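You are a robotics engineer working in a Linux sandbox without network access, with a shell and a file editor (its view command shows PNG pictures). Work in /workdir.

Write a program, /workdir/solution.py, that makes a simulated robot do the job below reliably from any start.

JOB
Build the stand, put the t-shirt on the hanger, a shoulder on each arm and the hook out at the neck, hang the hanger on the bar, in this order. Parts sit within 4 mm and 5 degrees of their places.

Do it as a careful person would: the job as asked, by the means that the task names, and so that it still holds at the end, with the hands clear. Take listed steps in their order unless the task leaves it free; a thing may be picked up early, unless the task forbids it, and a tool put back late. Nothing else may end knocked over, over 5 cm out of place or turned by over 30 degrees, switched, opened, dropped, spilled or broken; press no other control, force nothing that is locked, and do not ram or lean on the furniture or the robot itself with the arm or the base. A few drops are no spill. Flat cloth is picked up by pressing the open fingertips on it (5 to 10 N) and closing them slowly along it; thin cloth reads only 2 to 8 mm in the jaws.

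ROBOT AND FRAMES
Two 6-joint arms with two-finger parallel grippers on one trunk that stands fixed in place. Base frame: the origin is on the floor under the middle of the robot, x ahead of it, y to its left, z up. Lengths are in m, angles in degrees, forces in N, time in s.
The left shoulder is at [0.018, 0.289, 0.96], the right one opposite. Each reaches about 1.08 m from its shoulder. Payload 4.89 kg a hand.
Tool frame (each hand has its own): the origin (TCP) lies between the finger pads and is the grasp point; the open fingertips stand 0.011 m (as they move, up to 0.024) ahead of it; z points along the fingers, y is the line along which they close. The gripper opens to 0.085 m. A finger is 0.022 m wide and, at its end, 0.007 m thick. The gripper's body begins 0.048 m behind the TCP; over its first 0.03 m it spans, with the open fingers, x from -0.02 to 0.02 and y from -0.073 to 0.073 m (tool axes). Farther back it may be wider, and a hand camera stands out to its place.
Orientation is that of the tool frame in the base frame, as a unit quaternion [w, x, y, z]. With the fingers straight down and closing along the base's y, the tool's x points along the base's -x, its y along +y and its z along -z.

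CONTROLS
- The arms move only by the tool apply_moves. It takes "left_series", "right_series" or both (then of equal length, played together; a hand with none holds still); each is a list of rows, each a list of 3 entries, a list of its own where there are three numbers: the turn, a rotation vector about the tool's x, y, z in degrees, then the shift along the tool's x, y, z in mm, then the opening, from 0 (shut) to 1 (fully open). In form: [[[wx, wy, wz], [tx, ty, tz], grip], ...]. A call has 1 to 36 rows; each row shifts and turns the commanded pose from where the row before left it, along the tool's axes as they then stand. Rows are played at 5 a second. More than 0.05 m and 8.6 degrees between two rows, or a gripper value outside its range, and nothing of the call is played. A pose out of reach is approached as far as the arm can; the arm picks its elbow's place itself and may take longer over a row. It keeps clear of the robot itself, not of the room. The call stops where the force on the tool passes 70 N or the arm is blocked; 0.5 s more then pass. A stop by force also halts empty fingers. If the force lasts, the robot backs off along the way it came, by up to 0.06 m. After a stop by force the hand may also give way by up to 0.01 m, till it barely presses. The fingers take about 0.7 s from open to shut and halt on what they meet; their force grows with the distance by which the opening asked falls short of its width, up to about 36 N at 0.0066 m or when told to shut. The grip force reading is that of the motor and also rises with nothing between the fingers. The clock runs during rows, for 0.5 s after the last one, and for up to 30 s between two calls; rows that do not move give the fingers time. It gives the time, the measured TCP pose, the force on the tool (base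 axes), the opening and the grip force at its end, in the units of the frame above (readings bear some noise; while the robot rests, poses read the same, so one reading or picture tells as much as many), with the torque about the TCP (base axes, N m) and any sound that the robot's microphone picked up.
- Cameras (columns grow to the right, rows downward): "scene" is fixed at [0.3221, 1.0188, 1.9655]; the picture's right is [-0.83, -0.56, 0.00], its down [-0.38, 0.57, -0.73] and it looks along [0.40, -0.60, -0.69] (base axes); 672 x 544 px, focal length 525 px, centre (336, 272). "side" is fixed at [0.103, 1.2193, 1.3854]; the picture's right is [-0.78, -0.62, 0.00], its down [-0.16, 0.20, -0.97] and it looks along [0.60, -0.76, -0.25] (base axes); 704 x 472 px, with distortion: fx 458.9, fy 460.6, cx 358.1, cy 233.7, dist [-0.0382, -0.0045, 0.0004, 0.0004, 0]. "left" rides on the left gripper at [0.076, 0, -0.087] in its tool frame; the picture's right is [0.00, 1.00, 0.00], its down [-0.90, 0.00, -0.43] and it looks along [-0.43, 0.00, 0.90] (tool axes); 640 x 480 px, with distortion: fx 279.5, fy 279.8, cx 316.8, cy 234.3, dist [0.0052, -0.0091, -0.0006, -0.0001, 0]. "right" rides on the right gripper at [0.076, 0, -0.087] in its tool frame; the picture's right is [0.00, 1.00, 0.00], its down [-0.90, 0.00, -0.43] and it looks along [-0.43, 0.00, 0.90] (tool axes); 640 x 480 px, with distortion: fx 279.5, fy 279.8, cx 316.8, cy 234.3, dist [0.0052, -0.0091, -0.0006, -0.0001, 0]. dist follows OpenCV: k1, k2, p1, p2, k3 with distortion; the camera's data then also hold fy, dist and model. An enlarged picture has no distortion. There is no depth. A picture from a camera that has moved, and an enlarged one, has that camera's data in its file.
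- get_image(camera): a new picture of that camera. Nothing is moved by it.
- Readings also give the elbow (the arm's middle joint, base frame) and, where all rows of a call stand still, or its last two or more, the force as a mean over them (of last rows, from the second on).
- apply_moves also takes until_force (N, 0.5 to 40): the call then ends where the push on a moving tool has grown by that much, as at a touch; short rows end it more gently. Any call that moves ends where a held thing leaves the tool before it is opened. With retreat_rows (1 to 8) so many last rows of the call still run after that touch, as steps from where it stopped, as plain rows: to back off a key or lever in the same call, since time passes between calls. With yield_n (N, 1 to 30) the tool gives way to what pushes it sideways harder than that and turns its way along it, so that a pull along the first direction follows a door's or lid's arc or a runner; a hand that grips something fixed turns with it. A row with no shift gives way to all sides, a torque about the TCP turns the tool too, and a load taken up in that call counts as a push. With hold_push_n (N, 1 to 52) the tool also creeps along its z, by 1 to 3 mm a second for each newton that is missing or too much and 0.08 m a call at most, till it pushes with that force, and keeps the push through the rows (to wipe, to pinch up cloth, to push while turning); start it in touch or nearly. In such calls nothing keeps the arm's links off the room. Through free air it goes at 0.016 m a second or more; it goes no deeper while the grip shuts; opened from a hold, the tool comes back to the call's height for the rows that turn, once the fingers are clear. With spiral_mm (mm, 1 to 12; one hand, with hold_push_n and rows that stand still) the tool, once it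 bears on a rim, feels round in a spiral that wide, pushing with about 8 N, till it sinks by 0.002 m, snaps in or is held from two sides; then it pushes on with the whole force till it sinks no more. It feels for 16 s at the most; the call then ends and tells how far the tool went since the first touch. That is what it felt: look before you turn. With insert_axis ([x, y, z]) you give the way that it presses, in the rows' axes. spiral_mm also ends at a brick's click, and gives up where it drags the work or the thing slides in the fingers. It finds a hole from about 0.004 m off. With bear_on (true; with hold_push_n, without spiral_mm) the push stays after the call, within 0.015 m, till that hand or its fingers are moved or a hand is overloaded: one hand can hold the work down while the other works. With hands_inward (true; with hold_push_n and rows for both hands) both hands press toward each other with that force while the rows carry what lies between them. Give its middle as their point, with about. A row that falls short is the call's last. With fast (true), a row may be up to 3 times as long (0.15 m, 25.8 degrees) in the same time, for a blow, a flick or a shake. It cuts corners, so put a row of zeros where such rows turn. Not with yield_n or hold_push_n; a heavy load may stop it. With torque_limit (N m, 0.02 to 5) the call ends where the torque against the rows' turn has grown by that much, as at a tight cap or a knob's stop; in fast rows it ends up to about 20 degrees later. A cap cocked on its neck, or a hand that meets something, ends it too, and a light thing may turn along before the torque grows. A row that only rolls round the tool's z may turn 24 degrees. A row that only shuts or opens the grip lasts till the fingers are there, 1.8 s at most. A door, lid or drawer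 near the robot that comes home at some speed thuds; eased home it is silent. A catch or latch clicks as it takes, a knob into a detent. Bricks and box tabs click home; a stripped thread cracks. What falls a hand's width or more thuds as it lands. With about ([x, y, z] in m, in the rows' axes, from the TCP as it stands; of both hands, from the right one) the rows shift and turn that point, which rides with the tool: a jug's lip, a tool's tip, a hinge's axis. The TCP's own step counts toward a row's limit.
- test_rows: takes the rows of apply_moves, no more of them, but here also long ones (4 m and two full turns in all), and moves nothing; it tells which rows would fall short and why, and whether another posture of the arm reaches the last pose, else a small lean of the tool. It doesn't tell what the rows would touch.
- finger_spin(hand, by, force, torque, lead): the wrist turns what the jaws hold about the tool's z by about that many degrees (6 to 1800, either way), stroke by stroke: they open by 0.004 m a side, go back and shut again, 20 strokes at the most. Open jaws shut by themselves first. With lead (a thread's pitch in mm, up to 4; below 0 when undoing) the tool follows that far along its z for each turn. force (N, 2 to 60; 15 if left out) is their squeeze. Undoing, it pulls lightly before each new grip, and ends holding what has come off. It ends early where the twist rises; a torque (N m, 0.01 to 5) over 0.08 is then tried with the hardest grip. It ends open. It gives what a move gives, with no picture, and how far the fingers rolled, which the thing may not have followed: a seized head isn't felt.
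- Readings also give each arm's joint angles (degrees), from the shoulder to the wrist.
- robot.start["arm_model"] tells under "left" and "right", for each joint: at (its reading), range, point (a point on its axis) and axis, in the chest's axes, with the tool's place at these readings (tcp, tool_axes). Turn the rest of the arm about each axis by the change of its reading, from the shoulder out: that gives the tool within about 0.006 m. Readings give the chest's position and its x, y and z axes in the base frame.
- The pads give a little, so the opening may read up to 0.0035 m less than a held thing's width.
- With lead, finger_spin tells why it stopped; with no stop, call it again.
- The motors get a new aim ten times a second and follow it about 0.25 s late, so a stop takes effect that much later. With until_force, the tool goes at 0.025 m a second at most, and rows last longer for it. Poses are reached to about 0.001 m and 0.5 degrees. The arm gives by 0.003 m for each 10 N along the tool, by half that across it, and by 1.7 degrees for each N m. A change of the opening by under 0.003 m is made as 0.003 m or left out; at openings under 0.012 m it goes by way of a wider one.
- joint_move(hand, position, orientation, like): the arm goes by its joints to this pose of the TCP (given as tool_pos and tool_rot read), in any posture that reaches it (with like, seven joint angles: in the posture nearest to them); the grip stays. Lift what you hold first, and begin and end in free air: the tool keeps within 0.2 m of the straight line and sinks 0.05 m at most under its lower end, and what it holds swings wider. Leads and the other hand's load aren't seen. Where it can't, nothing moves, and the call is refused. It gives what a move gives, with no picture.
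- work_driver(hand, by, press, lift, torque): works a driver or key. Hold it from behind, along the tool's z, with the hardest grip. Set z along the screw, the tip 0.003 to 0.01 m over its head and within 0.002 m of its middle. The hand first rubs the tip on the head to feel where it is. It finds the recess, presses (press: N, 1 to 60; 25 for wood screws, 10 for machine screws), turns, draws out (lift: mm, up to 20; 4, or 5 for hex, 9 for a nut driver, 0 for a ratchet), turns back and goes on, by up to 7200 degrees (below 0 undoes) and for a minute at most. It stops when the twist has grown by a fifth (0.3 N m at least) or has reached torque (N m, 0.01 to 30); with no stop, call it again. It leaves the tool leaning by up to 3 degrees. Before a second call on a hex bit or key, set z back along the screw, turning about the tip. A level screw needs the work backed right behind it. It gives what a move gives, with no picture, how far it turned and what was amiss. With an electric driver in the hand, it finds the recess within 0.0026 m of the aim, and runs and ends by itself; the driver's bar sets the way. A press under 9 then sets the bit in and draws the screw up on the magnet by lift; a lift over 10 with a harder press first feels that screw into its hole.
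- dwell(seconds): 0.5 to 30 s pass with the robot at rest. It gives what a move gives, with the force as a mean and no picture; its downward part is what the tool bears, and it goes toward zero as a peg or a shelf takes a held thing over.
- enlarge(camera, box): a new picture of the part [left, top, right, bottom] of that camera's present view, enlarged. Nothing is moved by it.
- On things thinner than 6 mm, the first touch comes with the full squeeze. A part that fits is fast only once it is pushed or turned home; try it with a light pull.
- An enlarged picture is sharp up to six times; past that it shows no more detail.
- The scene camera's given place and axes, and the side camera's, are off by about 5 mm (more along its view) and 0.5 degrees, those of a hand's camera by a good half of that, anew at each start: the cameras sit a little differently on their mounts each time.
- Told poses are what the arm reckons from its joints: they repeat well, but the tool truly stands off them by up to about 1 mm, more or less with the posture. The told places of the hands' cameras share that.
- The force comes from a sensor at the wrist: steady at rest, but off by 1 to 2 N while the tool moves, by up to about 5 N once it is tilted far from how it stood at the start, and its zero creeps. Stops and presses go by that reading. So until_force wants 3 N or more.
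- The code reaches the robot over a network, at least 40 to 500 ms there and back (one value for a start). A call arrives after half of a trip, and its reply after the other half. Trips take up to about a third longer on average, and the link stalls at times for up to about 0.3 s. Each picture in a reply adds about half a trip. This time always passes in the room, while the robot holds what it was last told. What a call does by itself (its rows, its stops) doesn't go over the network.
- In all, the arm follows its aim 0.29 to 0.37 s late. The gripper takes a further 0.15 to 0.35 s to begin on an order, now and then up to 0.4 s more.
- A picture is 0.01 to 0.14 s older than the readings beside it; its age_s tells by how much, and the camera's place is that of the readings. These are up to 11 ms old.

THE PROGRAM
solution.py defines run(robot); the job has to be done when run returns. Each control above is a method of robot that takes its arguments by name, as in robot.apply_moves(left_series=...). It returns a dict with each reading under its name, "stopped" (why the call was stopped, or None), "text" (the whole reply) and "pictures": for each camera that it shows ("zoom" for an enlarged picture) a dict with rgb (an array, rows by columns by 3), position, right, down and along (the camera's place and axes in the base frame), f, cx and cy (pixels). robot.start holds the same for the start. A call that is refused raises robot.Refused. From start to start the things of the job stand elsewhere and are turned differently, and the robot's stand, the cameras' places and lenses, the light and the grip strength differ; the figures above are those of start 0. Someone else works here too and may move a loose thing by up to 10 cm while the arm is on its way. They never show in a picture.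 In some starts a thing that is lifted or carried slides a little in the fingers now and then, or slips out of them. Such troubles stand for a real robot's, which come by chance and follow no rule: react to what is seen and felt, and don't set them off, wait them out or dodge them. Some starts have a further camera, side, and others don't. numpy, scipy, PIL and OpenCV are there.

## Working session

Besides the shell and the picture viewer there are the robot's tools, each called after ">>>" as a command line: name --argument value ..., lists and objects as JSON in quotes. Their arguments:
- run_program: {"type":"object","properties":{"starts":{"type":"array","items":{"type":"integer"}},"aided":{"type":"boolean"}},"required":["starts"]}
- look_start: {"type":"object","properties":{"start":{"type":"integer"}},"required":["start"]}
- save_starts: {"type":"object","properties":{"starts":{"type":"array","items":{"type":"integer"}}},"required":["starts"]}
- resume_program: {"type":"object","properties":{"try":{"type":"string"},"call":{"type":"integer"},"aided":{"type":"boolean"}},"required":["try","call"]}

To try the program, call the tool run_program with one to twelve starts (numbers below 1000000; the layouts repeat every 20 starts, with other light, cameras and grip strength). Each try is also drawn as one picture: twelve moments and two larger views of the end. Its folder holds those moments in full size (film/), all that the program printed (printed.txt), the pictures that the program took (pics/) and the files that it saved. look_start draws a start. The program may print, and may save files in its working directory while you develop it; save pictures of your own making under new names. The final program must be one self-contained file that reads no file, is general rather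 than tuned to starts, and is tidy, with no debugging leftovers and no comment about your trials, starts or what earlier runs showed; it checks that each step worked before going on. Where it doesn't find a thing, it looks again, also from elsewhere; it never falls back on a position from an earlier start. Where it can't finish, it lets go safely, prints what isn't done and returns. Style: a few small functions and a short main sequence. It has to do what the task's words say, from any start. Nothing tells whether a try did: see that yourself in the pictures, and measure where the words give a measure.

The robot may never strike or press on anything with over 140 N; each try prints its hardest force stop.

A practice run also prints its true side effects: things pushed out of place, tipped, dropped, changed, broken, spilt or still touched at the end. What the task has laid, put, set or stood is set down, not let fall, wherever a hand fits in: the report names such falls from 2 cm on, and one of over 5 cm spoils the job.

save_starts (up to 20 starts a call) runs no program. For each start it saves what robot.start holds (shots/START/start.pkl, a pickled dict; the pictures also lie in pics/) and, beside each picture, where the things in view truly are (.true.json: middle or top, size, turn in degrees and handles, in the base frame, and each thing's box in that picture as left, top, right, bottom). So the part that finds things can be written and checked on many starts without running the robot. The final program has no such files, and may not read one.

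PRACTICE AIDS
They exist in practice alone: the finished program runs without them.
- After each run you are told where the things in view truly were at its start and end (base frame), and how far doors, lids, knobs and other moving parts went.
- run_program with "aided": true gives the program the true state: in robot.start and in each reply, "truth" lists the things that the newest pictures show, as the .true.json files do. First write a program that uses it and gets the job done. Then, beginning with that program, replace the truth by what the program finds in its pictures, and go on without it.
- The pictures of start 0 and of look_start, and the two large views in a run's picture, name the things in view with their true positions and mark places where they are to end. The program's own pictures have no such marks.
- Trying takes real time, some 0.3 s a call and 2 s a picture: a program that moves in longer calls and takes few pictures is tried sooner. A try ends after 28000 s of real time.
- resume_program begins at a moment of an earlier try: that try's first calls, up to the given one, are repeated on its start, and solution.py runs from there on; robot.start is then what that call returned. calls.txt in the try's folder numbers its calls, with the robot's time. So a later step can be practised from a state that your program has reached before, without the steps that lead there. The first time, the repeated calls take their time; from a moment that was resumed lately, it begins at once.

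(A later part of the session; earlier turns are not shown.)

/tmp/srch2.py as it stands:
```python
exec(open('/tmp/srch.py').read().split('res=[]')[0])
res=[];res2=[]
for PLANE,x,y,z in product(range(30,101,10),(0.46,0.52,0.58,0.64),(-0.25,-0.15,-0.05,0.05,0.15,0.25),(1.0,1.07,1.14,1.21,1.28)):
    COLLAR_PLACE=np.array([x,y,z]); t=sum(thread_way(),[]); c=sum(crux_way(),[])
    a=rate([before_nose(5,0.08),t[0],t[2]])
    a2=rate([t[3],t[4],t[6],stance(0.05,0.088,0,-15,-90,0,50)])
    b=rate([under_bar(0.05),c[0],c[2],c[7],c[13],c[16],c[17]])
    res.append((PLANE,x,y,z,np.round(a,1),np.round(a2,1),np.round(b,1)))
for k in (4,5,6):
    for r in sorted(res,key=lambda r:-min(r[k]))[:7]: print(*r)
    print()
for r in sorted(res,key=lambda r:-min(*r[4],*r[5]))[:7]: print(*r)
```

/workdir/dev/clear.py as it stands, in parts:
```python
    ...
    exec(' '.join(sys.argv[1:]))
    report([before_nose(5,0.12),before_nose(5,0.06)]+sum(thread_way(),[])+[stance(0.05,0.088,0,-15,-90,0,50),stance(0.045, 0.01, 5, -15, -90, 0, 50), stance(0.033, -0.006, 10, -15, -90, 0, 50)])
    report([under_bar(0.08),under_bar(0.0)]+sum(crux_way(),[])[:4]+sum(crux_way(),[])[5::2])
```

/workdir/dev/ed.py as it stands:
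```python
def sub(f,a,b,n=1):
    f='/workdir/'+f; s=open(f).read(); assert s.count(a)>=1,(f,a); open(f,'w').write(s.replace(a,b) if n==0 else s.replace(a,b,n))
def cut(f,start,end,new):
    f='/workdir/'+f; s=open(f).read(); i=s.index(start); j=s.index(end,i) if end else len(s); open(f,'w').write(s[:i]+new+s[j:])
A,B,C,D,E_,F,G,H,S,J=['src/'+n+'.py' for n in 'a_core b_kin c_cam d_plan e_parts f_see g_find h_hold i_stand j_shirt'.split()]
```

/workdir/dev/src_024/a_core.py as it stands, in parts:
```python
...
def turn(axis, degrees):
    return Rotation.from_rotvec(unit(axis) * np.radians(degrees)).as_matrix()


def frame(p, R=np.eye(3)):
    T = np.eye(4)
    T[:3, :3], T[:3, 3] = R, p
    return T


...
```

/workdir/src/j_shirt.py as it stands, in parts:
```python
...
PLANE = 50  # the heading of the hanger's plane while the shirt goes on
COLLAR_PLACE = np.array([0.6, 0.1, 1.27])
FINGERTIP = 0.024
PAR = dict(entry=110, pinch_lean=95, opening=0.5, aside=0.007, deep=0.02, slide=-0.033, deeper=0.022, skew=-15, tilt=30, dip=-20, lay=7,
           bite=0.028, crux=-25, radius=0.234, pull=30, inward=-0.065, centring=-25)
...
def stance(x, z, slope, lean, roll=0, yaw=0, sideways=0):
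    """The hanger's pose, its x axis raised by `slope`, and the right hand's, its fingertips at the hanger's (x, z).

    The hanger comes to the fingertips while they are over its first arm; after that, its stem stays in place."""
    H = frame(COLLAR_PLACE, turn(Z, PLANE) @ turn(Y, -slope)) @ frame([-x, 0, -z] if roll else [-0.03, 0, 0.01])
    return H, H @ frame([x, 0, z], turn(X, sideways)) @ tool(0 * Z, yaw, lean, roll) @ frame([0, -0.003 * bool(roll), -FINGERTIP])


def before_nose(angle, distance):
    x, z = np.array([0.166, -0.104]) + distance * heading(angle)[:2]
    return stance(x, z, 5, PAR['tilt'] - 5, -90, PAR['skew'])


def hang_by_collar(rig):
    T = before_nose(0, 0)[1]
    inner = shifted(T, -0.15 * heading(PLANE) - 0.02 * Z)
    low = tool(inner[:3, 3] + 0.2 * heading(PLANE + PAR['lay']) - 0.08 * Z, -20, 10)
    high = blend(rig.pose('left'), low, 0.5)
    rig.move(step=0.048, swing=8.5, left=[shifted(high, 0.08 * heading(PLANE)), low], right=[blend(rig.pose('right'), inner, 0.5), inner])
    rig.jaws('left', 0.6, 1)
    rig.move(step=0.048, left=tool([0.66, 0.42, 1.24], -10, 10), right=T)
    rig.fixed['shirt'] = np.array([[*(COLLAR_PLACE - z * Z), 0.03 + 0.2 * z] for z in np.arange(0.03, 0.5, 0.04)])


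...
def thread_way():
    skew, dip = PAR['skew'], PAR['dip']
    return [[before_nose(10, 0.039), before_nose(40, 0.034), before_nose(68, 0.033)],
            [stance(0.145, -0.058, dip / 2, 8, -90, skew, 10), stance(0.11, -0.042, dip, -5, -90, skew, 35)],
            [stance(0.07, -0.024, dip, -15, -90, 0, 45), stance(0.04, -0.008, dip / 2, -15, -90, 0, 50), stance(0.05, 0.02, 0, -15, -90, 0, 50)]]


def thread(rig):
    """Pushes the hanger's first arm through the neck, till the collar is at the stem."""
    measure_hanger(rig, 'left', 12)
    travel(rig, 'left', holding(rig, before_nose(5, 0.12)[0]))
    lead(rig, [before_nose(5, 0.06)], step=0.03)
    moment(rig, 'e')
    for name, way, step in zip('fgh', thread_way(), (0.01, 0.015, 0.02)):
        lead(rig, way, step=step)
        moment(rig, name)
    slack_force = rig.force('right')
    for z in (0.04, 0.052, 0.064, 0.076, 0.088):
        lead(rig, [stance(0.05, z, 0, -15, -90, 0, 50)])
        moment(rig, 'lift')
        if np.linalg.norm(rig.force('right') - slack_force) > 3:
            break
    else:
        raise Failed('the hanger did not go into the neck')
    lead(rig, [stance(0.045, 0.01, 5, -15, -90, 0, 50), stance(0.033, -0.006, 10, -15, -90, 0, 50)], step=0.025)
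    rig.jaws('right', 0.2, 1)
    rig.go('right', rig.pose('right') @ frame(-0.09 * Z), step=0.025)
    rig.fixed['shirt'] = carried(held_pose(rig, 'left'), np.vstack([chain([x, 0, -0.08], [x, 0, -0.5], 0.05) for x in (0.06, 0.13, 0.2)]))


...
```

```bash
cd /workdir && python3 - <<'E'
exec(open('dev/ed.py').read())
s=open('src/j_shirt.py').read()
s=s.replace("stance(x, z, 5, PAR['tilt'] - 5, -90, PAR['skew'])","stance(x, z, PAR['tilt'] - 5, 5, -90, PAR['skew'], 8)")
s=s.replace("before_nose(10, 0.039), before_nose(40, 0.034)","before_nose(-5, 0.037), before_nose(30, 0.035)").replace("before_nose(5, 0.12)","before_nose(-15, 0.1)").replace("before_nose(5, 0.06)","before_nose(-12, 0.06)")
s=s.replace("dip / 2, 8, -90, skew, 10","dip / 2, 5, -90, skew, 15").replace("dip, -5, -90, skew, 35","dip, 0, -90, skew, 30").replace("-15, -90, 0, 45","-5, -90, 0, 42").replace("-15, -90, 0, 50","-10, -90, 0, 47").replace("tilt=30","tilt=25")
open('src/j_shirt.py','w').write(s)
E
sed -i 's/before_nose(5,0.08)/before_nose(-15,0.1)/; s/-15,-90,0,50/-10,-90,0,47/; s/range(30,101,10),(0.46,0.52,0.58,0.64),(-0.25,-0.15,-0.05,0.05,0.15,0.25),(1.0,1.07,1.14,1.21,1.28)/range(35,71,7),(0.47,0.51,0.55,0.59),(-0.22,-0.16,-0.1,-0.04,0.02),(1.12,1.17,1.22,1.27)/; s/-min(\*r\[4\],\*r\[5\])/-min(*r[4],*r[5],*r[6])/; s/\[:7\]: print(\*r)$/[:5]: print(*r)/' /tmp/srch2.py; python3 /tmp/srch2.py
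```

```text
63 0.59 -0.16 1.12 [1.8 1.9 1.7 1.6 4.8] [ 0.3  1.1  3.7  1.7 -1. ] [-9 -9 -9 -9 -9]
63 0.59 -0.16 1.17 [1.8 1.8 2.5 1.6 4.8] [-9 -9 -9 -9 -9] [-9 -9 -9 -9 -9]
63 0.59 -0.16 1.22 [1.6 1.7 3.5 1.6 4.8] [-9 -9 -9 -9 -9] [-9 -9 -9 -9 -9]
70 0.55 -0.1 1.17 [2.1 1.7 1.8 1.6 5.7] [-9 -9 -9 -9 -9] [-9 -9 -9 -9 -9]
70 0.55 -0.1 1.22 [2.1 1.6 2.8 1.6 5.7] [-9 -9 -9 -9 -9] [-9 -9 -9 -9 -9]

42 0.51 -0.22 1.22 [ 2.3 -0.7  0.2  1.3  8.8] [1.3 2.  3.1 1.7 2.3] [0.4 1.  4.2 1.6 5.3]
35 0.51 -0.22 1.22 [2.1 0.3 0.  1.2 8.9] [1.2 2.7 3.4 1.7 2.7] [-9 -9 -9 -9 -9]
42 0.47 -0.22 1.22 [ 2.2 -1.6 -0.8  1.3  9. ] [1.2 1.5 1.9 1.9 3.6] [-9 -9 -9 -9 -9]
35 0.47 -0.22 1.22 [ 2.  -0.5 -1.   1.2  9. ] [1.1 2.6 2.3 1.8 4. ] [-9 -9 -9 -9 -9]
35 0.55 -0.22 1.17 [1.9 0.9 0.1 1.2 7.5] [1.1 3.6 3.8 1.8 1.3] [-9 -9 -9 -9 -9]

56 0.47 -0.22 1.12 [ 2.  -2.  -1.5  1.6  9. ] [0.8 1.  0.2 1.8 3.1] [0.8 1.  1.  1.5 7.9]
56 0.47 -0.22 1.17 [ 1.9 -1.6 -0.6  1.6  9. ] [1.1 0.6 0.4 1.8 3.1] [0.8 0.8 1.4 1.3 7.9]
63 0.47 -0.16 1.12 [ 1.8 -1.4 -1.5  1.6  8.8] [0.5 1.6 0.2 1.8 3. ] [0.7 0.7 0.9 1.2 8.6]
63 0.47 -0.16 1.17 [ 2.1 -1.1 -0.6  1.6  8.8] [0.7 1.  0.4 1.8 3. ] [0.7 0.7 1.4 1.4 8.6]
63 0.47 -0.16 1.22 [ 2.1 -0.9  0.5  1.6  8.8] [1.  0.2 0.8 1.8 3. ] [0.7 0.7 2.1 2.  8.6]

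35 0.55 -0.16 1.17 [1.5 2.6 0.5 1.2 7.5] [0.7 3.8 4.2 1.8 1.3] [0.3 1.1 3.2 1.8 3.5]
70 0.55 -0.16 1.12 [0.6 1.7 1.4 1.8 5.7] [0.9 0.8 2.4 1.7 0.3] [0.3 0.5 3.2 2.2 5.3]
56 0.55 -0.22 1.17 [1.6 0.2 1.4 1.6 6.5] [1.2 0.8 3.  1.8 0.4] [0.2 1.  4.  2.1 5.2]
70 0.51 -0.16 1.12 [0.9 0.7 0.2 1.8 7.1] [0.7 0.8 1.  1.7 1.6] [0.5 0.4 1.9 1.7 6.6]
49 0.55 -0.1 1.17 [1.5 2.1 0.3 1.2 7. ] [0.5 2.6 3.3 1.7 0.6] [0.1 1.1 4.5 2.3 4.6]
```

```bash
cd /workdir && python3 - <<'E'
s=open('src/j_shirt.py').read()
a=s.index('    """The hanger\'s pose, its x axis'); b=s.index('    return H, H @')
s=s[:a]+'''    """The hanger's pose, its x axis raised by `slope`, and the right hand's, its fingertips at the hanger's (x, z)."""
    H = frame(STEM_PLACE, turn(Z, PLANE) @ turn(Y, -slope))
'''+s[b:]
s=s.replace("COLLAR_PLACE = np.array([0.6, 0.1, 1.27])","STEM_PLACE = np.array([0.46, -0.17, 1.23])").replace("(COLLAR_PLACE - z * Z)","(T[:3, 3] - z * Z)")
open('src/j_shirt.py','w').write(s)
E
sed -i 's/COLLAR_PLACE/STEM_PLACE/; s/(0.47,0.51,0.55,0.59),(-0.22,-0.16,-0.1,-0.04,0.02),(1.12,1.17,1.22,1.27)/(0.43,0.46,0.49),(-0.25,-0.2,-0.15,-0.1),(1.17,1.22,1.27)/' /tmp/srch2.py; python3 /tmp/srch2.py | tail -5; sed -i 's/before_nose(5,0.12),before_nose(5,0.06)/before_nose(-15,0.1),before_nose(-12,0.06)/; s/-15, *-90, *0, *50/-10,-90,0,47/g' dev/clear.py; python3 dev/clear.py
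```

```text
35 0.49 -0.25 1.22 [1.9 2.8 5.6 1.2 1.6] [0.8 3.3 4.7 1.8 2. ] [0.7 1.1 4.2 1.3 4.6]
49 0.46 -0.25 1.22 [1.9 2.8 3.7 1.2 3.6] [0.7 2.  2.4 1.9 2.8] [0.8 0.8 2.2 1.3 6.9]
49 0.46 -0.2 1.17 [1.3 2.8 2.6 1.2 3.6] [1.2 3.9 2.2 1.9 2.8] [0.7 1.  2.  0.8 6.9]
56 0.43 -0.15 1.17 [0.9 2.8 1.  1.2 5.1] [0.9 3.4 0.7 1.9 3.7] [0.7 1.  0.7 0.8 8.6]
56 0.46 -0.25 1.17 [1.6 2.8 2.3 1.2 4.1] [1.3 2.6 1.4 1.8 2.7] [0.8 0.7 1.3 1.3 7.6]
[ 265. -130.] [60, 40, 77] [(46, 87, 102), (19, 100, 132)] R 48 arm-hanger 58
[ 228. -116.] [23, 24, 68] [(46, 82, 102), (19, 90, 132)] R 56 arm-hanger 40
[ 206. -107.] [4, 20, 67] [(46, 77, 102), (19, 73, 132)] R 57 arm-hanger 35
[199. -86.] [3, 20, 68] [(46, 73, 102), (19, 74, 132)] R 57 arm-hanger 50
[181. -73.] [9, 35, 84] [(46, 63, 102), (19, 67, 132)] R 56 arm-hanger 54
[148. -58.] [11, 40, 77] [(45, 57, 93), (19, 57, 100)] R 49 arm-hanger 55
[113. -42.] [12, 38, 70] [(46, 48, 91), (21, 47, 91)] R 37 arm-hanger 87
[ 73. -24.] [12, 36, 60] [(46, 44, 91), (21, 44, 91)] R 31 arm-hanger 75
[43. -8.] [12, 25, 56] [(45, 15, 93), (19, 15, 100)] R 30 arm-hanger 106
[53. 20.] [13, 23, 56] [(45, 34, 96), (18, 34, 109)] R 26 arm-hanger 126Traceback (most recent call last):
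  File "/workdir/dev/clear.py", line 20, in <module>
    report([before_nose(-15,0.1),before_nose(-12,0.06)]+sum(thread_way(),[])+[stance(0.05,0.088,0,-10,-90,0,47),stance(0.045, 0.01, 5, -10,-90,0,47), stance(0.033, -0.006, 10, -10,-90,0,47)])
    ~~~~~~^^^^^^^^^^^^^^^^^^^^^^^^^^^^^^^^^^^^^^^^^^^^^^^^^^^^^^^^^^^^^^^^^^^^^^^^^^^^^^^^^^^^^^^^^^^^^^^^^^^^^^^^^^^^^^^^^^^^^^^^^^^^^^^^^^^^^^^^^^^^^^^^^^^^^^^^^^^^^^^^^^^^^^^^^^^^^^^^^^^^^
  File "/workdir/dev/clear.py", line 11, in report
    out=[]; qr=joints_for('right',b[1]); R=arm_balls('right',qr,0.002,NOTHING)
                                           ~~~~~~~~~^^^^^^^^^^^^^^^^^^^^^^^^^^
  File "/workdir/src/d_plan.py", line 30, in arm_balls
    T, p = links(hand, q)
           ~~~~~^^^^^^^^^
  File "/workdir/src/b_kin.py", line 22, in links
    R1 = rot(2, -q[0])
                 ~^^^
TypeError: 'NoneType' object is not subscriptable
```

```bash
cd /workdir && sed -i 's/STEM_PLACE = np.array(\[0.46, -0.17, 1.23\])/STEM_PLACE = np.array([0.46, -0.2, 1.18])/' src/j_shirt.py && python3 dev/clear.py | tail -18; cat exp/as2.py | cut -c1-240; cat dev/patch.py | cut -c1-200
```

```text
[53. 88.] [14, 26, 74] [(40, 87, 73), (15, 87, 102)] R 23 arm-hanger 149
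[48. 10.] [11, 23, 67] [(40, 25, 75), (15, 24, 107)] R 22 arm-hanger 153
[36. -6.] [11, 20, 53] [(40, 9, 76), (15, 9, 111)] R 17 arm-hanger 139

[  80. -138.] [4, 16, 6] [(40, 22, 76), (15, -1, 111)] R 13 arm-hanger 10
[   0. -138.] [4, 16, 6] [(40, 58, 76), (15, 9, 111)] R 27 arm-hanger 36
[ -60. -140.] [4, 16, 5] [(41, 82, 70), (17, 47, 79)] R 10 arm-hanger 91
[-105. -152.] [6, 17, 10] [(42, -13, 68), (19, 18, 59)] R 11 arm-hanger 108
[-133. -189.] [17, 17, 8] [(42, 82, 68), (19, 46, 59)] R 35 arm-hanger 118
[-146. -179.] [25, 12, 8] [(42, 92, 68), (19, 62, 59)] R 38 arm-hanger 131
[-169. -157.] [11, 8, 18] [(42, 116, 68), (19, 80, 59)] R 43 arm-hanger 157
[-190. -132.] [5, 8, 42] [(42, 134, 68), (19, 85, 59)] R 50 arm-hanger 184
[-206. -104.] [5, 19, 67] [(42, 145, 68), (19, 89, 59)] R 55 arm-hanger 211
[-219.  -75.] [12, 42, 94] [(42, 156, 68), (19, 99, 59)] R 62 arm-hanger 232
[-227.  -44.] [34, 69, 122] [(42, 160, 68), (19, 112, 59)] R 66 arm-hanger 246
[-140.  -20.] [48, 85, 113] [(42, 85, 68), (19, 84, 59)] R 73 arm-hanger 218
[-65. -15.] [23, 50, 59] [(40, 41, 73), (15, 41, 102)] R 48 arm-hanger 176

NAMES={'joiner':'tube joiner','hook':'side hook','head':'post head','knob':'end knob','tube':'steel tube','bar':'top bar','hanger':'hanger'}
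MID={'joiner':[0,0,.038],'hook':[.025,0,.0115],'head':[0,0,.036],'knob':[0,0,.016],'tube':[0,0,.1675],'bar':[0,0,.008],'hanger':[0,0,-.024]}
import pickle
COUNT=[0]; RIG=[]; FITS=[]
def mm(v,d=0): return ','.join(f'{x:.{d}f}' for x in np.ravel(v)*1000)
def nearest(rig,kind,T):
    c=placed(T,MID[kind]); ts=truth(rig,NAMES[kind])
    if not ts: return 'unseen'
    t=min(ts,key=lambda t:np.linalg.norm(c-t['centre'])); return f"[{mm(c-t['centre'])}] y{t['yaw']:.0f} t{t['tilt']}"
_ef=edge_fit
def edge_fit(pic,T,solids,shifts,turns=(),trust=0.01):
    pics=[pic]; s,R=_ef(pic,T,solids,shifts,turns,trust); rig=RIG[0]; COUNT[0]+=1
    if 'DRY' not in globals(): pickle.dump(dict(pics=[{**{k:v for k,v in p.items() if k not in('rgb','clear')},'png':cv2.imencode('.jpg',p['rgb'],[1,96])[1]} for p in pics],T=T,solids=solids,shifts=shifts,turns=turns,R=R,score=s,truth=rig.n
            tools=[rig.pose(h) for h in HANDS],held={h:p and (p.kind,p.pose) for h,p in rig.held.items()}),open(f'fit{COUNT[0]:03d}.pkl','wb'))
    FITS.append((f'#{COUNT[0]}:' if not FITS else '')+f'{s*100:.0f}')
    if len(solids)==4 and len(turns): note(rig,f"  hook yaw {yaw_of(R[:3,0]):.1f} want {yaw_of(T[:3,0]):.1f} {nearest(rig,'hook',R)}")
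    return s,R
_note=note
def note(rig,m): _note(rig,m+' '+' '.join(FITS)); FITS.clear()
_cp=compare
def compare(rig,hand,post,joint,end,views=2):
    m,e=_cp(rig,hand,post,joint,end,views); note(rig,f'  mouth [{mm(m-on_post(rig,post,joint.mouth),1)}] end [{mm((e-end)[:3,3],1)}] {angle_between(e,end):.1f}deg'); return m,e
_in=inspect
def inspect(rig,hand,part):
    r=_in(rig,hand,part)
    if not any(np.linalg.norm(p.middle-part.middle)<0.025 for p in r):
        note(rig,f'  not at its place: {part.kind} {nearest(rig,part.kind,part.pose)} found {len(r)}'); keep(rig,f"miss{rig.now['clock']:.0f}",zoom_on(rig,hand,part.middle,0.9 if part.kind in LONG else 0.18))
    return r
_pk=pick
def pick(rig,hand,part,P,G):
    m=f'pick {hand} {part.kind} {part.score:.2f} err {nearest(rig,part.kind,part.pose)}'
    try: _pk(rig,hand,part,P,G)
    finally: note(rig,m+f' gap {rig.gap(hand)}')
_fi=feel_in
def feel_in(place,depth=0.01,force=4):
    rig=RIG[0]; hs=[]; t0=rig.torque('left')
    def pl(o,**how):
        h=place(o,**how)
        if 'options' in how: hs.append(h)
        return h
    try: return _fi(pl,depth,force)
    finally: note(rig,f"  pecks {mm(hs,1)}"+(f" dT {rig.torque('left')-t0}" if depth==0.007 else ''))
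_lg=let_go
def let_go(rig,hand,away=None):
    if rig.held[hand] and away is None: FITS.append(f"home z {held_pose(rig,hand)[2,3]:.4f} F {rig.force(hand)}")
    _lg(rig,hand,away)
_po=press_on
def press_on(rig,hand,goal):
    z=rig.pose(hand)[2,3]; f=rig.force(hand); r=_po(rig,hand,goal); note(rig,f"  press {r} went {(z-rig.pose(hand)[2,3])*1000:.1f} F {rig.force(hand)-f}"); return r
_mo=mount
def mount(rig,hand,joint):
    _mo(rig,hand,joint)
    if 'truth' in rig.now: rig.picture('scene')
    note(rig,f'== {hand} {joint.kind} '+nearest(rig,joint.kind,frame(on_post(rig,hand,joint.seat),turn(Z,90*SIDE[hand]))))
_ca=calibrate
def calibrate(rig,hand): _ca(rig,hand); note(rig,f"cal {mm(rig.mounts[hand],1)}")
_tr=travel
def travel(rig,hand,goal,opening=None,rest=0):
    try: _tr(rig,hand,goal,opening,rest)
    except Failed:
        note(rig,f"travel {hand} to {goal[:3,3]} {joints_for(hand,goal)} at {rig.joints(hand)}: {rig.now.get('text','')[:300]!r}"); raise
def print(*a): note(RIG[0],'!! '+' '.join(map(str,a)))
_Rig=Rig
class Rig(_Rig):
    def __init__(s,robot): _Rig.__init__(s,robot); RIG[:]=[s]
    def call(s,name,**a):
        r=_Rig.call(s,name,**a)
        if r.get('stopped') and 'until_force' not in a or 'heard' in r.get('text',''): note(s,f"   stop {str(r.get('stopped'))[:110]} {[l for l in r['text'].splitlines() if 'heard' in l]}")
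        return r
def assembly_test(rig):
    try: build_stand(rig)
    except Failed as e: print('GAVE UP',e)
    for h in HANDS: park(rig,h)
    rig.picture('scene'); note(rig,'end '+' '.join(f"{t['name'].split()[-1]}[{mm(t['centre'])}]y{t['yaw']:.0f}t{t['tilt']}" for t in rig.now.get('truth',[]) if t['centre'][2]>1.1 or t['name']=='rail base'))
def run(robot): assembly_test(Rig(robot))
NAMES={'joiner':'tube joiner','hook':'side hook','head':'post head','knob':'end knob','tube':'steel tube','bar':'top bar','eye':'top bar','hanger':'hanger'}
def true_parts(th):
    out=[]
    for kind,name in list(NAMES.items())[:6]:
        for t in th:
            if t['name']!=name: continue
            c=np.array(t['centre']); y=t['yaw']
            if kind=='tube': T=frame(c,turn(Z,wrap(y+90,180)))@frame(-0.1675*X,turn(Y,90))
            elif kind=='bar': T=frame(c-0.008*Z,turn(Z,y))
            elif kind=='hook': T=frame([*(c-0.025*heading(y))[:2],TABLE],turn(Z,y))@RESTS[kind][0]
            elif kind=='knob': T=frame([*(c+0.016*heading(y))[:2],TABLE],turn(Z,y+180))@RESTS[kind][0]
            else: T=frame([*c[:2],TABLE])
            out.append(Part(kind,T))
    return out
class _V:
    def __init__(s,*a): s.share={'cloth':np.zeros((9,9))}
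    def figure(s,*a): return 0,0
    def peak(s,*a):
        b=[t for t in TH if t['name']=='rail base'][0]; return 1,frame([*b['centre'][:2],0.732],turn(Z,b['yaw']+180))
    def point(s,p): c=[t for t in TH if t['name']=='t-shirt'][0]['centre']; return np.array([[c[0]+a,c[1]+b,0.732] for a in (-.05,0,.05) for b in (-.06,0,.06)])
TopView=_V
_survey=survey; _inspect=inspect
def survey(rig,attempt=0):
    global TH,small_parts,rods
    TH=rig.robot.start['truth']; parts=rig.loose or true_parts(TH)
    small_parts=lambda v:[p for p in rig.loose or parts if p.kind not in LONG]; rods=lambda v:[p for p in rig.loose or parts if p.kind in LONG]
    _survey(rig,attempt)
def edge_fit(pics,T,*a,**k): return 1,T
class _F: cost=0
def _ls(f,x,**a): r=_F(); r.x=x; return r
class optimize: least_squares=staticmethod(_ls)
def clear_of(*a): return None
_co=close_on
def close_on(rig,hand,kind,T):
    rig.robot.width[hand]=0.0075 if kind=='hook' and abs(rig.pose(hand)[2,2])<0.5 else WIDTH[kind]
    _co(rig,hand,kind,T)
    G=np.linalg.inv(rig.held[hand].pose); print(f'{kind[:2]}{hand[0].upper()}{G[2,3]*1000:.0f}/{np.degrees(np.arccos(np.clip(-G[2,2],-1,1))):.0f}'+('r' if G[2,0]>0.5 else ''),end=' ')
_sd=set_down
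def set_down(rig,hand): print('RELAY',end=' '); _sd(rig,hand)
def press_on(*a): return True
DRY=1
def slide_home(rig,hand,place,way): place(way); let_go(rig,hand)
_tv=views_of
def views_of(rig,hand,point,count):
    r=_tv(rig,hand,point,count); print('v'+'/'.join(f"{yaw_of(point-p['position']):.0f}^{np.degrees(np.arcsin(unit(p['position']-point)[2])):.0f}" for p in r),end=' '); return r
def zoom_on(rig,camera,point,size): return camera in HANDS and camera_at(rig,camera,rig.pose(camera))


def note_hanger(rig,view): pass
if 'tell' in globals():
    import builtins; print=builtins.print
    def tell(rig,m): pass
    def note(rig,m):
        if '!!' in m or 'travel' in m: print(m)
    def keep(*a): pass
    _play=Rig.play
    def _pl(s,paths,*a,**k):
        if 'bar' in s.fixed:
          worst=(1,)
          for i in range(len(next(iter(paths.values())))):
            q={h:joints_for(h,paths[h][i]) if h in paths else s.joints(h) for h in HANDS}
            for h in paths:
                if slack(q[h])<0: print('SLACK',h,s.now['clock'],i,q[h]); return _play(s,paths,*a,**k)
                r=Room(s,h,load=NOTHING,beside=arm_balls(OTHER[h],q[OTHER[h]],s.gap(OTHER[h]),NOTHING),without=['shirt']+s.loose); c=r.clearances(q[h]).min(1)[1:]
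                c[0]=min(c[0],distances(arm_balls(h,q[h],s.gap(h),load_of(s,h)),r.things).min())
                worst=min(worst,(round(c.min(),3),h,int(c.argmin()),i))
          if worst[0]<0.02: print('CLOSE',s.now['clock'],worst,end=' ')
        return _play(s,paths,*a,**k)
    Rig.play=_pl
    Rig.force=lambda s,h: np.array([0,max(0,np.linalg.norm(s.pose('left')[:3,3]-s.pose('right')[:3,3])-0.2)*1000,0])
```

```bash
cd /workdir && cat src/j_shirt.py
```

```text
# ---------------------------------------------------------------- taking the shirt by its collar

SLEEVE_UP = tool([0.58, 0.15, 1.39], 5, 15, 22)
LIP = np.array([(-21, -26), (-8, -18), (0, 0), (11, 23)])  # the hanging neck's back edge, in mm to the right and down
PLANE = 50  # the heading of the hanger's plane while the shirt goes on
STEM_PLACE = np.array([0.46, -0.2, 1.18])
FINGERTIP = 0.024
PAR = dict(entry=110, pinch_lean=95, opening=0.5, aside=0.007, deep=0.02, slide=-0.033, deeper=0.022, skew=-15, tilt=25, dip=-20, lay=7,
           bite=0.028, crux=-25, radius=0.234, pull=30, inward=-0.065, centring=-25)


def has_cloth(rig, hand):
    return 0.0007 < rig.gap(hand) < 0.012


def sleeve_in(pics, near):
    """The corner of the cloth that lies nearest to the left hand."""
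    view = TopView(pics, [*near[:2], 0.733], (0.3, 0.3), 0.002)
    cloth = ndimage.binary_opening(ndimage.binary_closing(view.share['purple'] > 0.9, iterations=2), iterations=3)
    labels, count = ndimage.label(cloth)
    sizes = np.bincount(labels.ravel())[1:] * view.pixel ** 2
    if not count or sizes.max() < 0.012:
        raise Failed('the shirt is not in sight')
    heap = view.point(np.argwhere(labels == 1 + sizes.argmax())[:, ::-1])
    reach = heap @ heading(135)
    return heap[reach > reach.max() - 0.008].mean(0) + 0.008 * heading(135)


def lift_by_sleeve(rig):
    if not len(rig.fixed['shirt']):
        raise Failed('the shirt is not in sight')
    middle = rig.fixed['shirt'][:, :3].mean(0)
    spots = [middle + [-0.08, y, 0] for y in (0, 0.14)]
    tip = sleeve_in([look_at(rig, 'left', spot, 0.9, from_above('left', spot, 0.36)) for spot in spots], middle)
    T = tool([*tip[:2], TABLE + FINGERTIP], 135)
    travel(rig, 'right', neck_view(45)[0], 1)
    travel(rig, 'left', shifted(T, 0.1 * Z), 0.6)
    rig.go('left', T)
    rig.jaws('left', 0, 1)
    if not has_cloth(rig, 'left'):
        let_go(rig, 'left', 0.15 * Z)
        raise Failed('the left hand missed the sleeve')
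    rig.fixed['shirt'] = NOTHING
    rig.go('left', [shifted(T, 0.256 * Z), tool(SLEEVE_UP[:3, 3] + 0.22 * Y, 62, 8), SLEEVE_UP], step=0.048, swing=8.5, rest=8)


def neck_view(yaw):
    """The right hand's pose for a look along a heading, and where a neck that faces it hangs."""
    near = SLEEVE_UP[:3, 3] + 0.05 * heading(yaw - 110) - 0.293 * Z
    return sighting(near, 0.26, yaw, 75, 0, 15), near


def cloth_on(pic, grid):
    """Which points of a grid a picture shows as cloth, and how bright."""
    pixels = project(pic, grid)
    r, g, b = np.moveaxis(cv2.GaussianBlur(sample(pic['rgb'].astype(np.float32), pixels), (0, 0), 1), -1, 0)
    return (r > 1.35 * g) & (b > 0.88 * g - 3) & (sample(pic['clear'], pixels) > 0.99), r


def lip_in(pic, near):
    """How well a picture shows the back edge of the neck's dark opening, and a point on the line of sight to it."""
    down, right = np.mgrid[-70:70, -100:100][..., None] / 1000
    grid = near + right * unit(np.cross(near - pic['position'], Z)) - down * Z
    cloth, red = cloth_on(pic, grid)
    dark = cloth * np.log(np.clip(np.median(np.r_[red[cloth], 1]) / (red + 1), 1, 4)).astype(np.float32)
    scores = np.zeros(red.shape)
    for lip in (LIP * [width, 1] for width in (0.7, 0.9, 1.1)):
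        score = 1
        for a, b, weight in zip(lip, lip[1:], (0.5, 0.25, 0.25)):
            out = unit([b[1] - a[1], a[0] - b[0]])
            inside, outside = (cv2.line(np.zeros((81, 81), np.float32), *np.round([a, b] + shift * out + 40).astype(int).tolist(), 1, width)
                               for shift, width in ((-6, 8), (4, 4)))
            score *= np.maximum(cv2.filter2D(dark, -1, inside / inside.sum() - outside / outside.sum()), 0) ** weight
        scores = np.maximum(scores, score)
    return scores.max(), grid.reshape(-1, 3)[scores.argmax()]


def find_neck(rig):
    """The point of the collar's back edge that hangs a finger's width below the shoulder seam."""
    seen = []
    for yaw in (45, 65, 85, 25, 5):
        T, near = neck_view(yaw)
        rig.go('right', [neck_view((yaw + yaw_of(rig.pose('right')[:3, 2])) / 2)[0], T], rest=1)
        pic = rig.picture('right')
        score, point = lip_in(pic, near)
        if score > 0.9:
            seen.append((pic, point))
        if len(seen) == 2:
            return crossing(*zip(*seen))
    raise Failed('the neck is not in sight')


def pinch_collar(rig, lip):
    """Puts one finger into the neck, slides it up to the shoulder seam and shuts the jaws on the collar's back."""
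    def finger_at(*offset):
        T = tool(lip, yaw_of(lip - SLEEVE_UP[:3, 3]) + 11 + PAR['entry'], PAR['pinch_lean'], -27)
        return T @ frame(np.array(offset) - [0, PAR['opening'] * SPAN / 2 + 0.0035, FINGERTIP - 0.013 * PAR['opening'] ** 2])

    rig.go('right', [finger_at(0, 0, -0.1), finger_at(0, PAR['aside'], -0.03)], rest=1, grips={'right': PAR['opening']})
    moment(rig, 'b')
    rig.go('right', [finger_at(0, PAR['aside'], PAR['deep']), finger_at(PAR['slide'], PAR['aside'], PAR['deeper'])], step=0.014)
    moment(rig, 'c')
    rig.jaws('right', 0, 1)
    moment(rig, 'd')
    if not has_cloth(rig, 'right'):
        let_go(rig, 'right', -0.12 * rig.pose('right')[:3, 2])
        rig.jaws('right', 1, 1)
        raise Failed('the right hand missed the collar')


def stance(x, z, slope, lean, roll=0, yaw=0, sideways=0):
    """The hanger's pose, its x axis raised by `slope`, and the right hand's, its fingertips at the hanger's (x, z)."""
    H = frame(STEM_PLACE, turn(Z, PLANE) @ turn(Y, -slope))
    return H, H @ frame([x, 0, z], turn(X, sideways)) @ tool(0 * Z, yaw, lean, roll) @ frame([0, -0.003 * bool(roll), -FINGERTIP])


def before_nose(angle, distance):
    x, z = np.array([0.166, -0.104]) + distance * heading(angle)[:2]
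    return stance(x, z, PAR['tilt'] - 5, 5, -90, PAR['skew'], 8)


def hang_by_collar(rig):
    T = before_nose(0, 0)[1]
    inner = shifted(T, -0.15 * heading(PLANE) - 0.02 * Z)
    low = tool(inner[:3, 3] + 0.2 * heading(PLANE + PAR['lay']) - 0.08 * Z, -20, 10)
    high = blend(rig.pose('left'), low, 0.5)
    rig.move(step=0.048, swing=8.5, left=[shifted(high, 0.08 * heading(PLANE)), low], right=[blend(rig.pose('right'), inner, 0.5), inner])
    rig.jaws('left', 0.6, 1)
    rig.move(step=0.048, left=tool([0.66, 0.42, 1.24], -10, 10), right=T)
    rig.fixed['shirt'] = np.array([[*(T[:3, 3] - z * Z), 0.03 + 0.2 * z] for z in np.arange(0.03, 0.5, 0.04)])


# ---------------------------------------------------------------- putting the shirt on the hanger

def stem_grips(rig, part):
    room = Room(rig, 'left', gap=0.03, without=[part])
    for lean in range(8, 41, 3):
        along = turn(X, -lean) @ -Y
        G = aim(0.001 * Z - 0.006 * along, along, -Z)
        yield 1.5 * room.ease(part.pose @ G, shifted(part.pose @ G, 0.09 * Z)), G


def fetch_hanger(rig):
    """Takes the hanger by its stem in the left hand."""
    part = next((p for p in rig.loose if p.kind == 'hanger'), None)
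    if not part:
        raise Failed('the hanger is not in sight')
    spot = placed(part.pose, -0.04 * Z)
    pic = look_at(rig, 'left', spot, 0.6, from_above('left', spot, 0.36))
    score, P = edge_fit(pic, part.pose, SOLIDS['hanger'], [0.02 * X, 0.02 * Y], [6 * Z])
    rig.loose[rig.loose.index(part)] = part = Part('hanger', P)
    ease, *plan = easiest(stem_grips(rig, part))
    if score < 0.3 or not ease:
        raise Failed('the hanger is not to be had where it was seen')
    pick(rig, 'left', part, P, *plan)


def measure_hanger(rig, camera, play):
    """Finds how the hanger sits in the left hand."""
    P = held_pose(rig, 'left')
    x, y, z = P[:3, :3].T
    score, P = edge_fit(rig.picture(camera), P, SOLIDS['hanger'], [0.002 * x, 0.005 * z], [play * y])
    if score > 0.08:
        rig.held['left'] = Part('hanger', np.linalg.inv(rig.pose('left')) @ P)


def holding(rig, H):
    return H @ np.linalg.inv(rig.held['left'].pose)


def lead(rig, stances, **how):
    """Leads the pinched collar along the hanger."""
    stop = rig.move(left=[holding(rig, H) for H, _ in stances], right=[T for _, T in stances], **how)
    if stop or not has_cloth(rig, 'right') or not holds(rig, 'left'):
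        raise Failed(f'the collar does not follow: {stop}')


def thread_way():
    skew, dip = PAR['skew'], PAR['dip']
    return [[before_nose(-5, 0.037), before_nose(30, 0.035), before_nose(68, 0.033)],
            [stance(0.145, -0.058, dip / 2, 5, -90, skew, 15), stance(0.11, -0.042, dip, 0, -90, skew, 30)],
            [stance(0.07, -0.024, dip, -5, -90, 0, 42), stance(0.04, -0.008, dip / 2, -10, -90, 0, 47), stance(0.05, 0.02, 0, -10, -90, 0, 47)]]


def thread(rig):
    """Pushes the hanger's first arm through the neck, till the collar is at the stem."""
    measure_hanger(rig, 'left', 12)
    travel(rig, 'left', holding(rig, before_nose(-15, 0.1)[0]))
    lead(rig, [before_nose(-12, 0.06)], step=0.03)
    moment(rig, 'e')
    for name, way, step in zip('fgh', thread_way(), (0.01, 0.015, 0.02)):
        lead(rig, way, step=step)
        moment(rig, name)
    slack_force = rig.force('right')
    for z in (0.04, 0.052, 0.064, 0.076, 0.088):
        lead(rig, [stance(0.05, z, 0, -10, -90, 0, 47)])
        moment(rig, 'lift')
        if np.linalg.norm(rig.force('right') - slack_force) > 3:
            break
    else:
        raise Failed('the hanger did not go into the neck')
    lead(rig, [stance(0.045, 0.01, 5, -10, -90, 0, 47), stance(0.033, -0.006, 10, -10, -90, 0, 47)], step=0.025)
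    rig.jaws('right', 0.2, 1)
    rig.go('right', rig.pose('right') @ frame(-0.09 * Z), step=0.025)
    rig.fixed['shirt'] = carried(held_pose(rig, 'left'), np.vstack([chain([x, 0, -0.08], [x, 0, -0.5], 0.05) for x in (0.06, 0.13, 0.2)]))


def ear_in(pic, H):
    """How far along the hanger the cloth begins under its bar."""
    z, x = np.mgrid[-150:-130, -120:150][..., None] / 1000
    cloth, _ = cloth_on(pic, placed(H, x * X + z * Z))
    covered = np.flatnonzero(ndimage.minimum_filter1d(cloth.mean(0), 15) > 0.6)
    if not len(covered):
        raise Failed('the collar is not in sight under the hanger')
    return x[0, covered[0], 0] - 0.007


def under_bar(x, slope=10):
    return stance(x, -0.138, slope, 114)


def pinch_under_bar(rig):
    """Takes both layers of the second shoulder, where the collar passes under the hanger."""
    H = held_pose(rig, 'left')
    travel(rig, 'right', sighting(placed(H, -0.13 * Z), 0.3, PLANE + 50, 90, 0, 15), 0.7)
    x = ear_in(rig.picture('right'), H) + PAR['bite']
    rig.go('right', [under_bar(x - 0.1)[1] @ frame([0.02, -0.07, 0]), under_bar(x - 0.07)[1]])
    moment(rig, 'm')
    rig.go('right', under_bar(x)[1], step=0.02)
    rig.jaws('right', 0, 1)
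    moment(rig, 'n')
    if not has_cloth(rig, 'right'):
        rig.go('right', under_bar(x - 0.08)[1])
        raise Failed('the right hand missed the collar under the hanger')


def round_stem(angle, radius):
    """The stance with the shut fingers nearly along a circle round the hanger's stem."""
    x, z = (FINGERTIP * heading(angle - 80) - radius * heading(angle))[:2]
    return stance(x, z, PAR['crux'], 10 + angle)


def stretch_to(rig, H, T):
    """Goes to a stance against the collar's pull, to which both arms give."""
    for _ in range(4):
        short = (T - rig.pose('right') - H + held_pose(rig, 'left'))[:3, 3]
        if np.linalg.norm(short) < 0.002:
            break
        lead(rig, [(H, shifted(T, 0.6 * short * min(1, 0.012 / np.linalg.norm(short))))], step=0.015)


def crux_way():
    r, c = PAR['radius'], PAR['centring']
    return [[stance(-0.06, -0.14, PAR['crux'] / 2, 113), stance(-0.105, -0.152, PAR['crux'], 96)],
            [round_stem(49, r)],
            [round_stem(angle, r) for angle in (45, 41, 37, 33, 29)],
            [round_stem(angle, r) for angle in (25, 21, 17, 13, 9, 5)],
            [stance(-0.2, -0.025, c, 17), stance(-0.14, -0.02, c, 23), stance(PAR['inward'], -0.012, c, 30)],
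            [stance(PAR['inward'], -0.015, 0, 30)]]


def over_second_arm(rig):
    """Stretches the collar round the end of the hanger's second arm and draws it up to the hook."""
    for name, way in zip('oijklp', crux_way()):
        lead(rig, way, step=0.02)
        if name in 'ij':
            stretch_to(rig, *way[-1])
        moment(rig, name)
    rig.jaws('right', 0.3, 1)
    rig.go('right', rig.pose('right') @ frame(-0.08 * Z), step=0.025)
```

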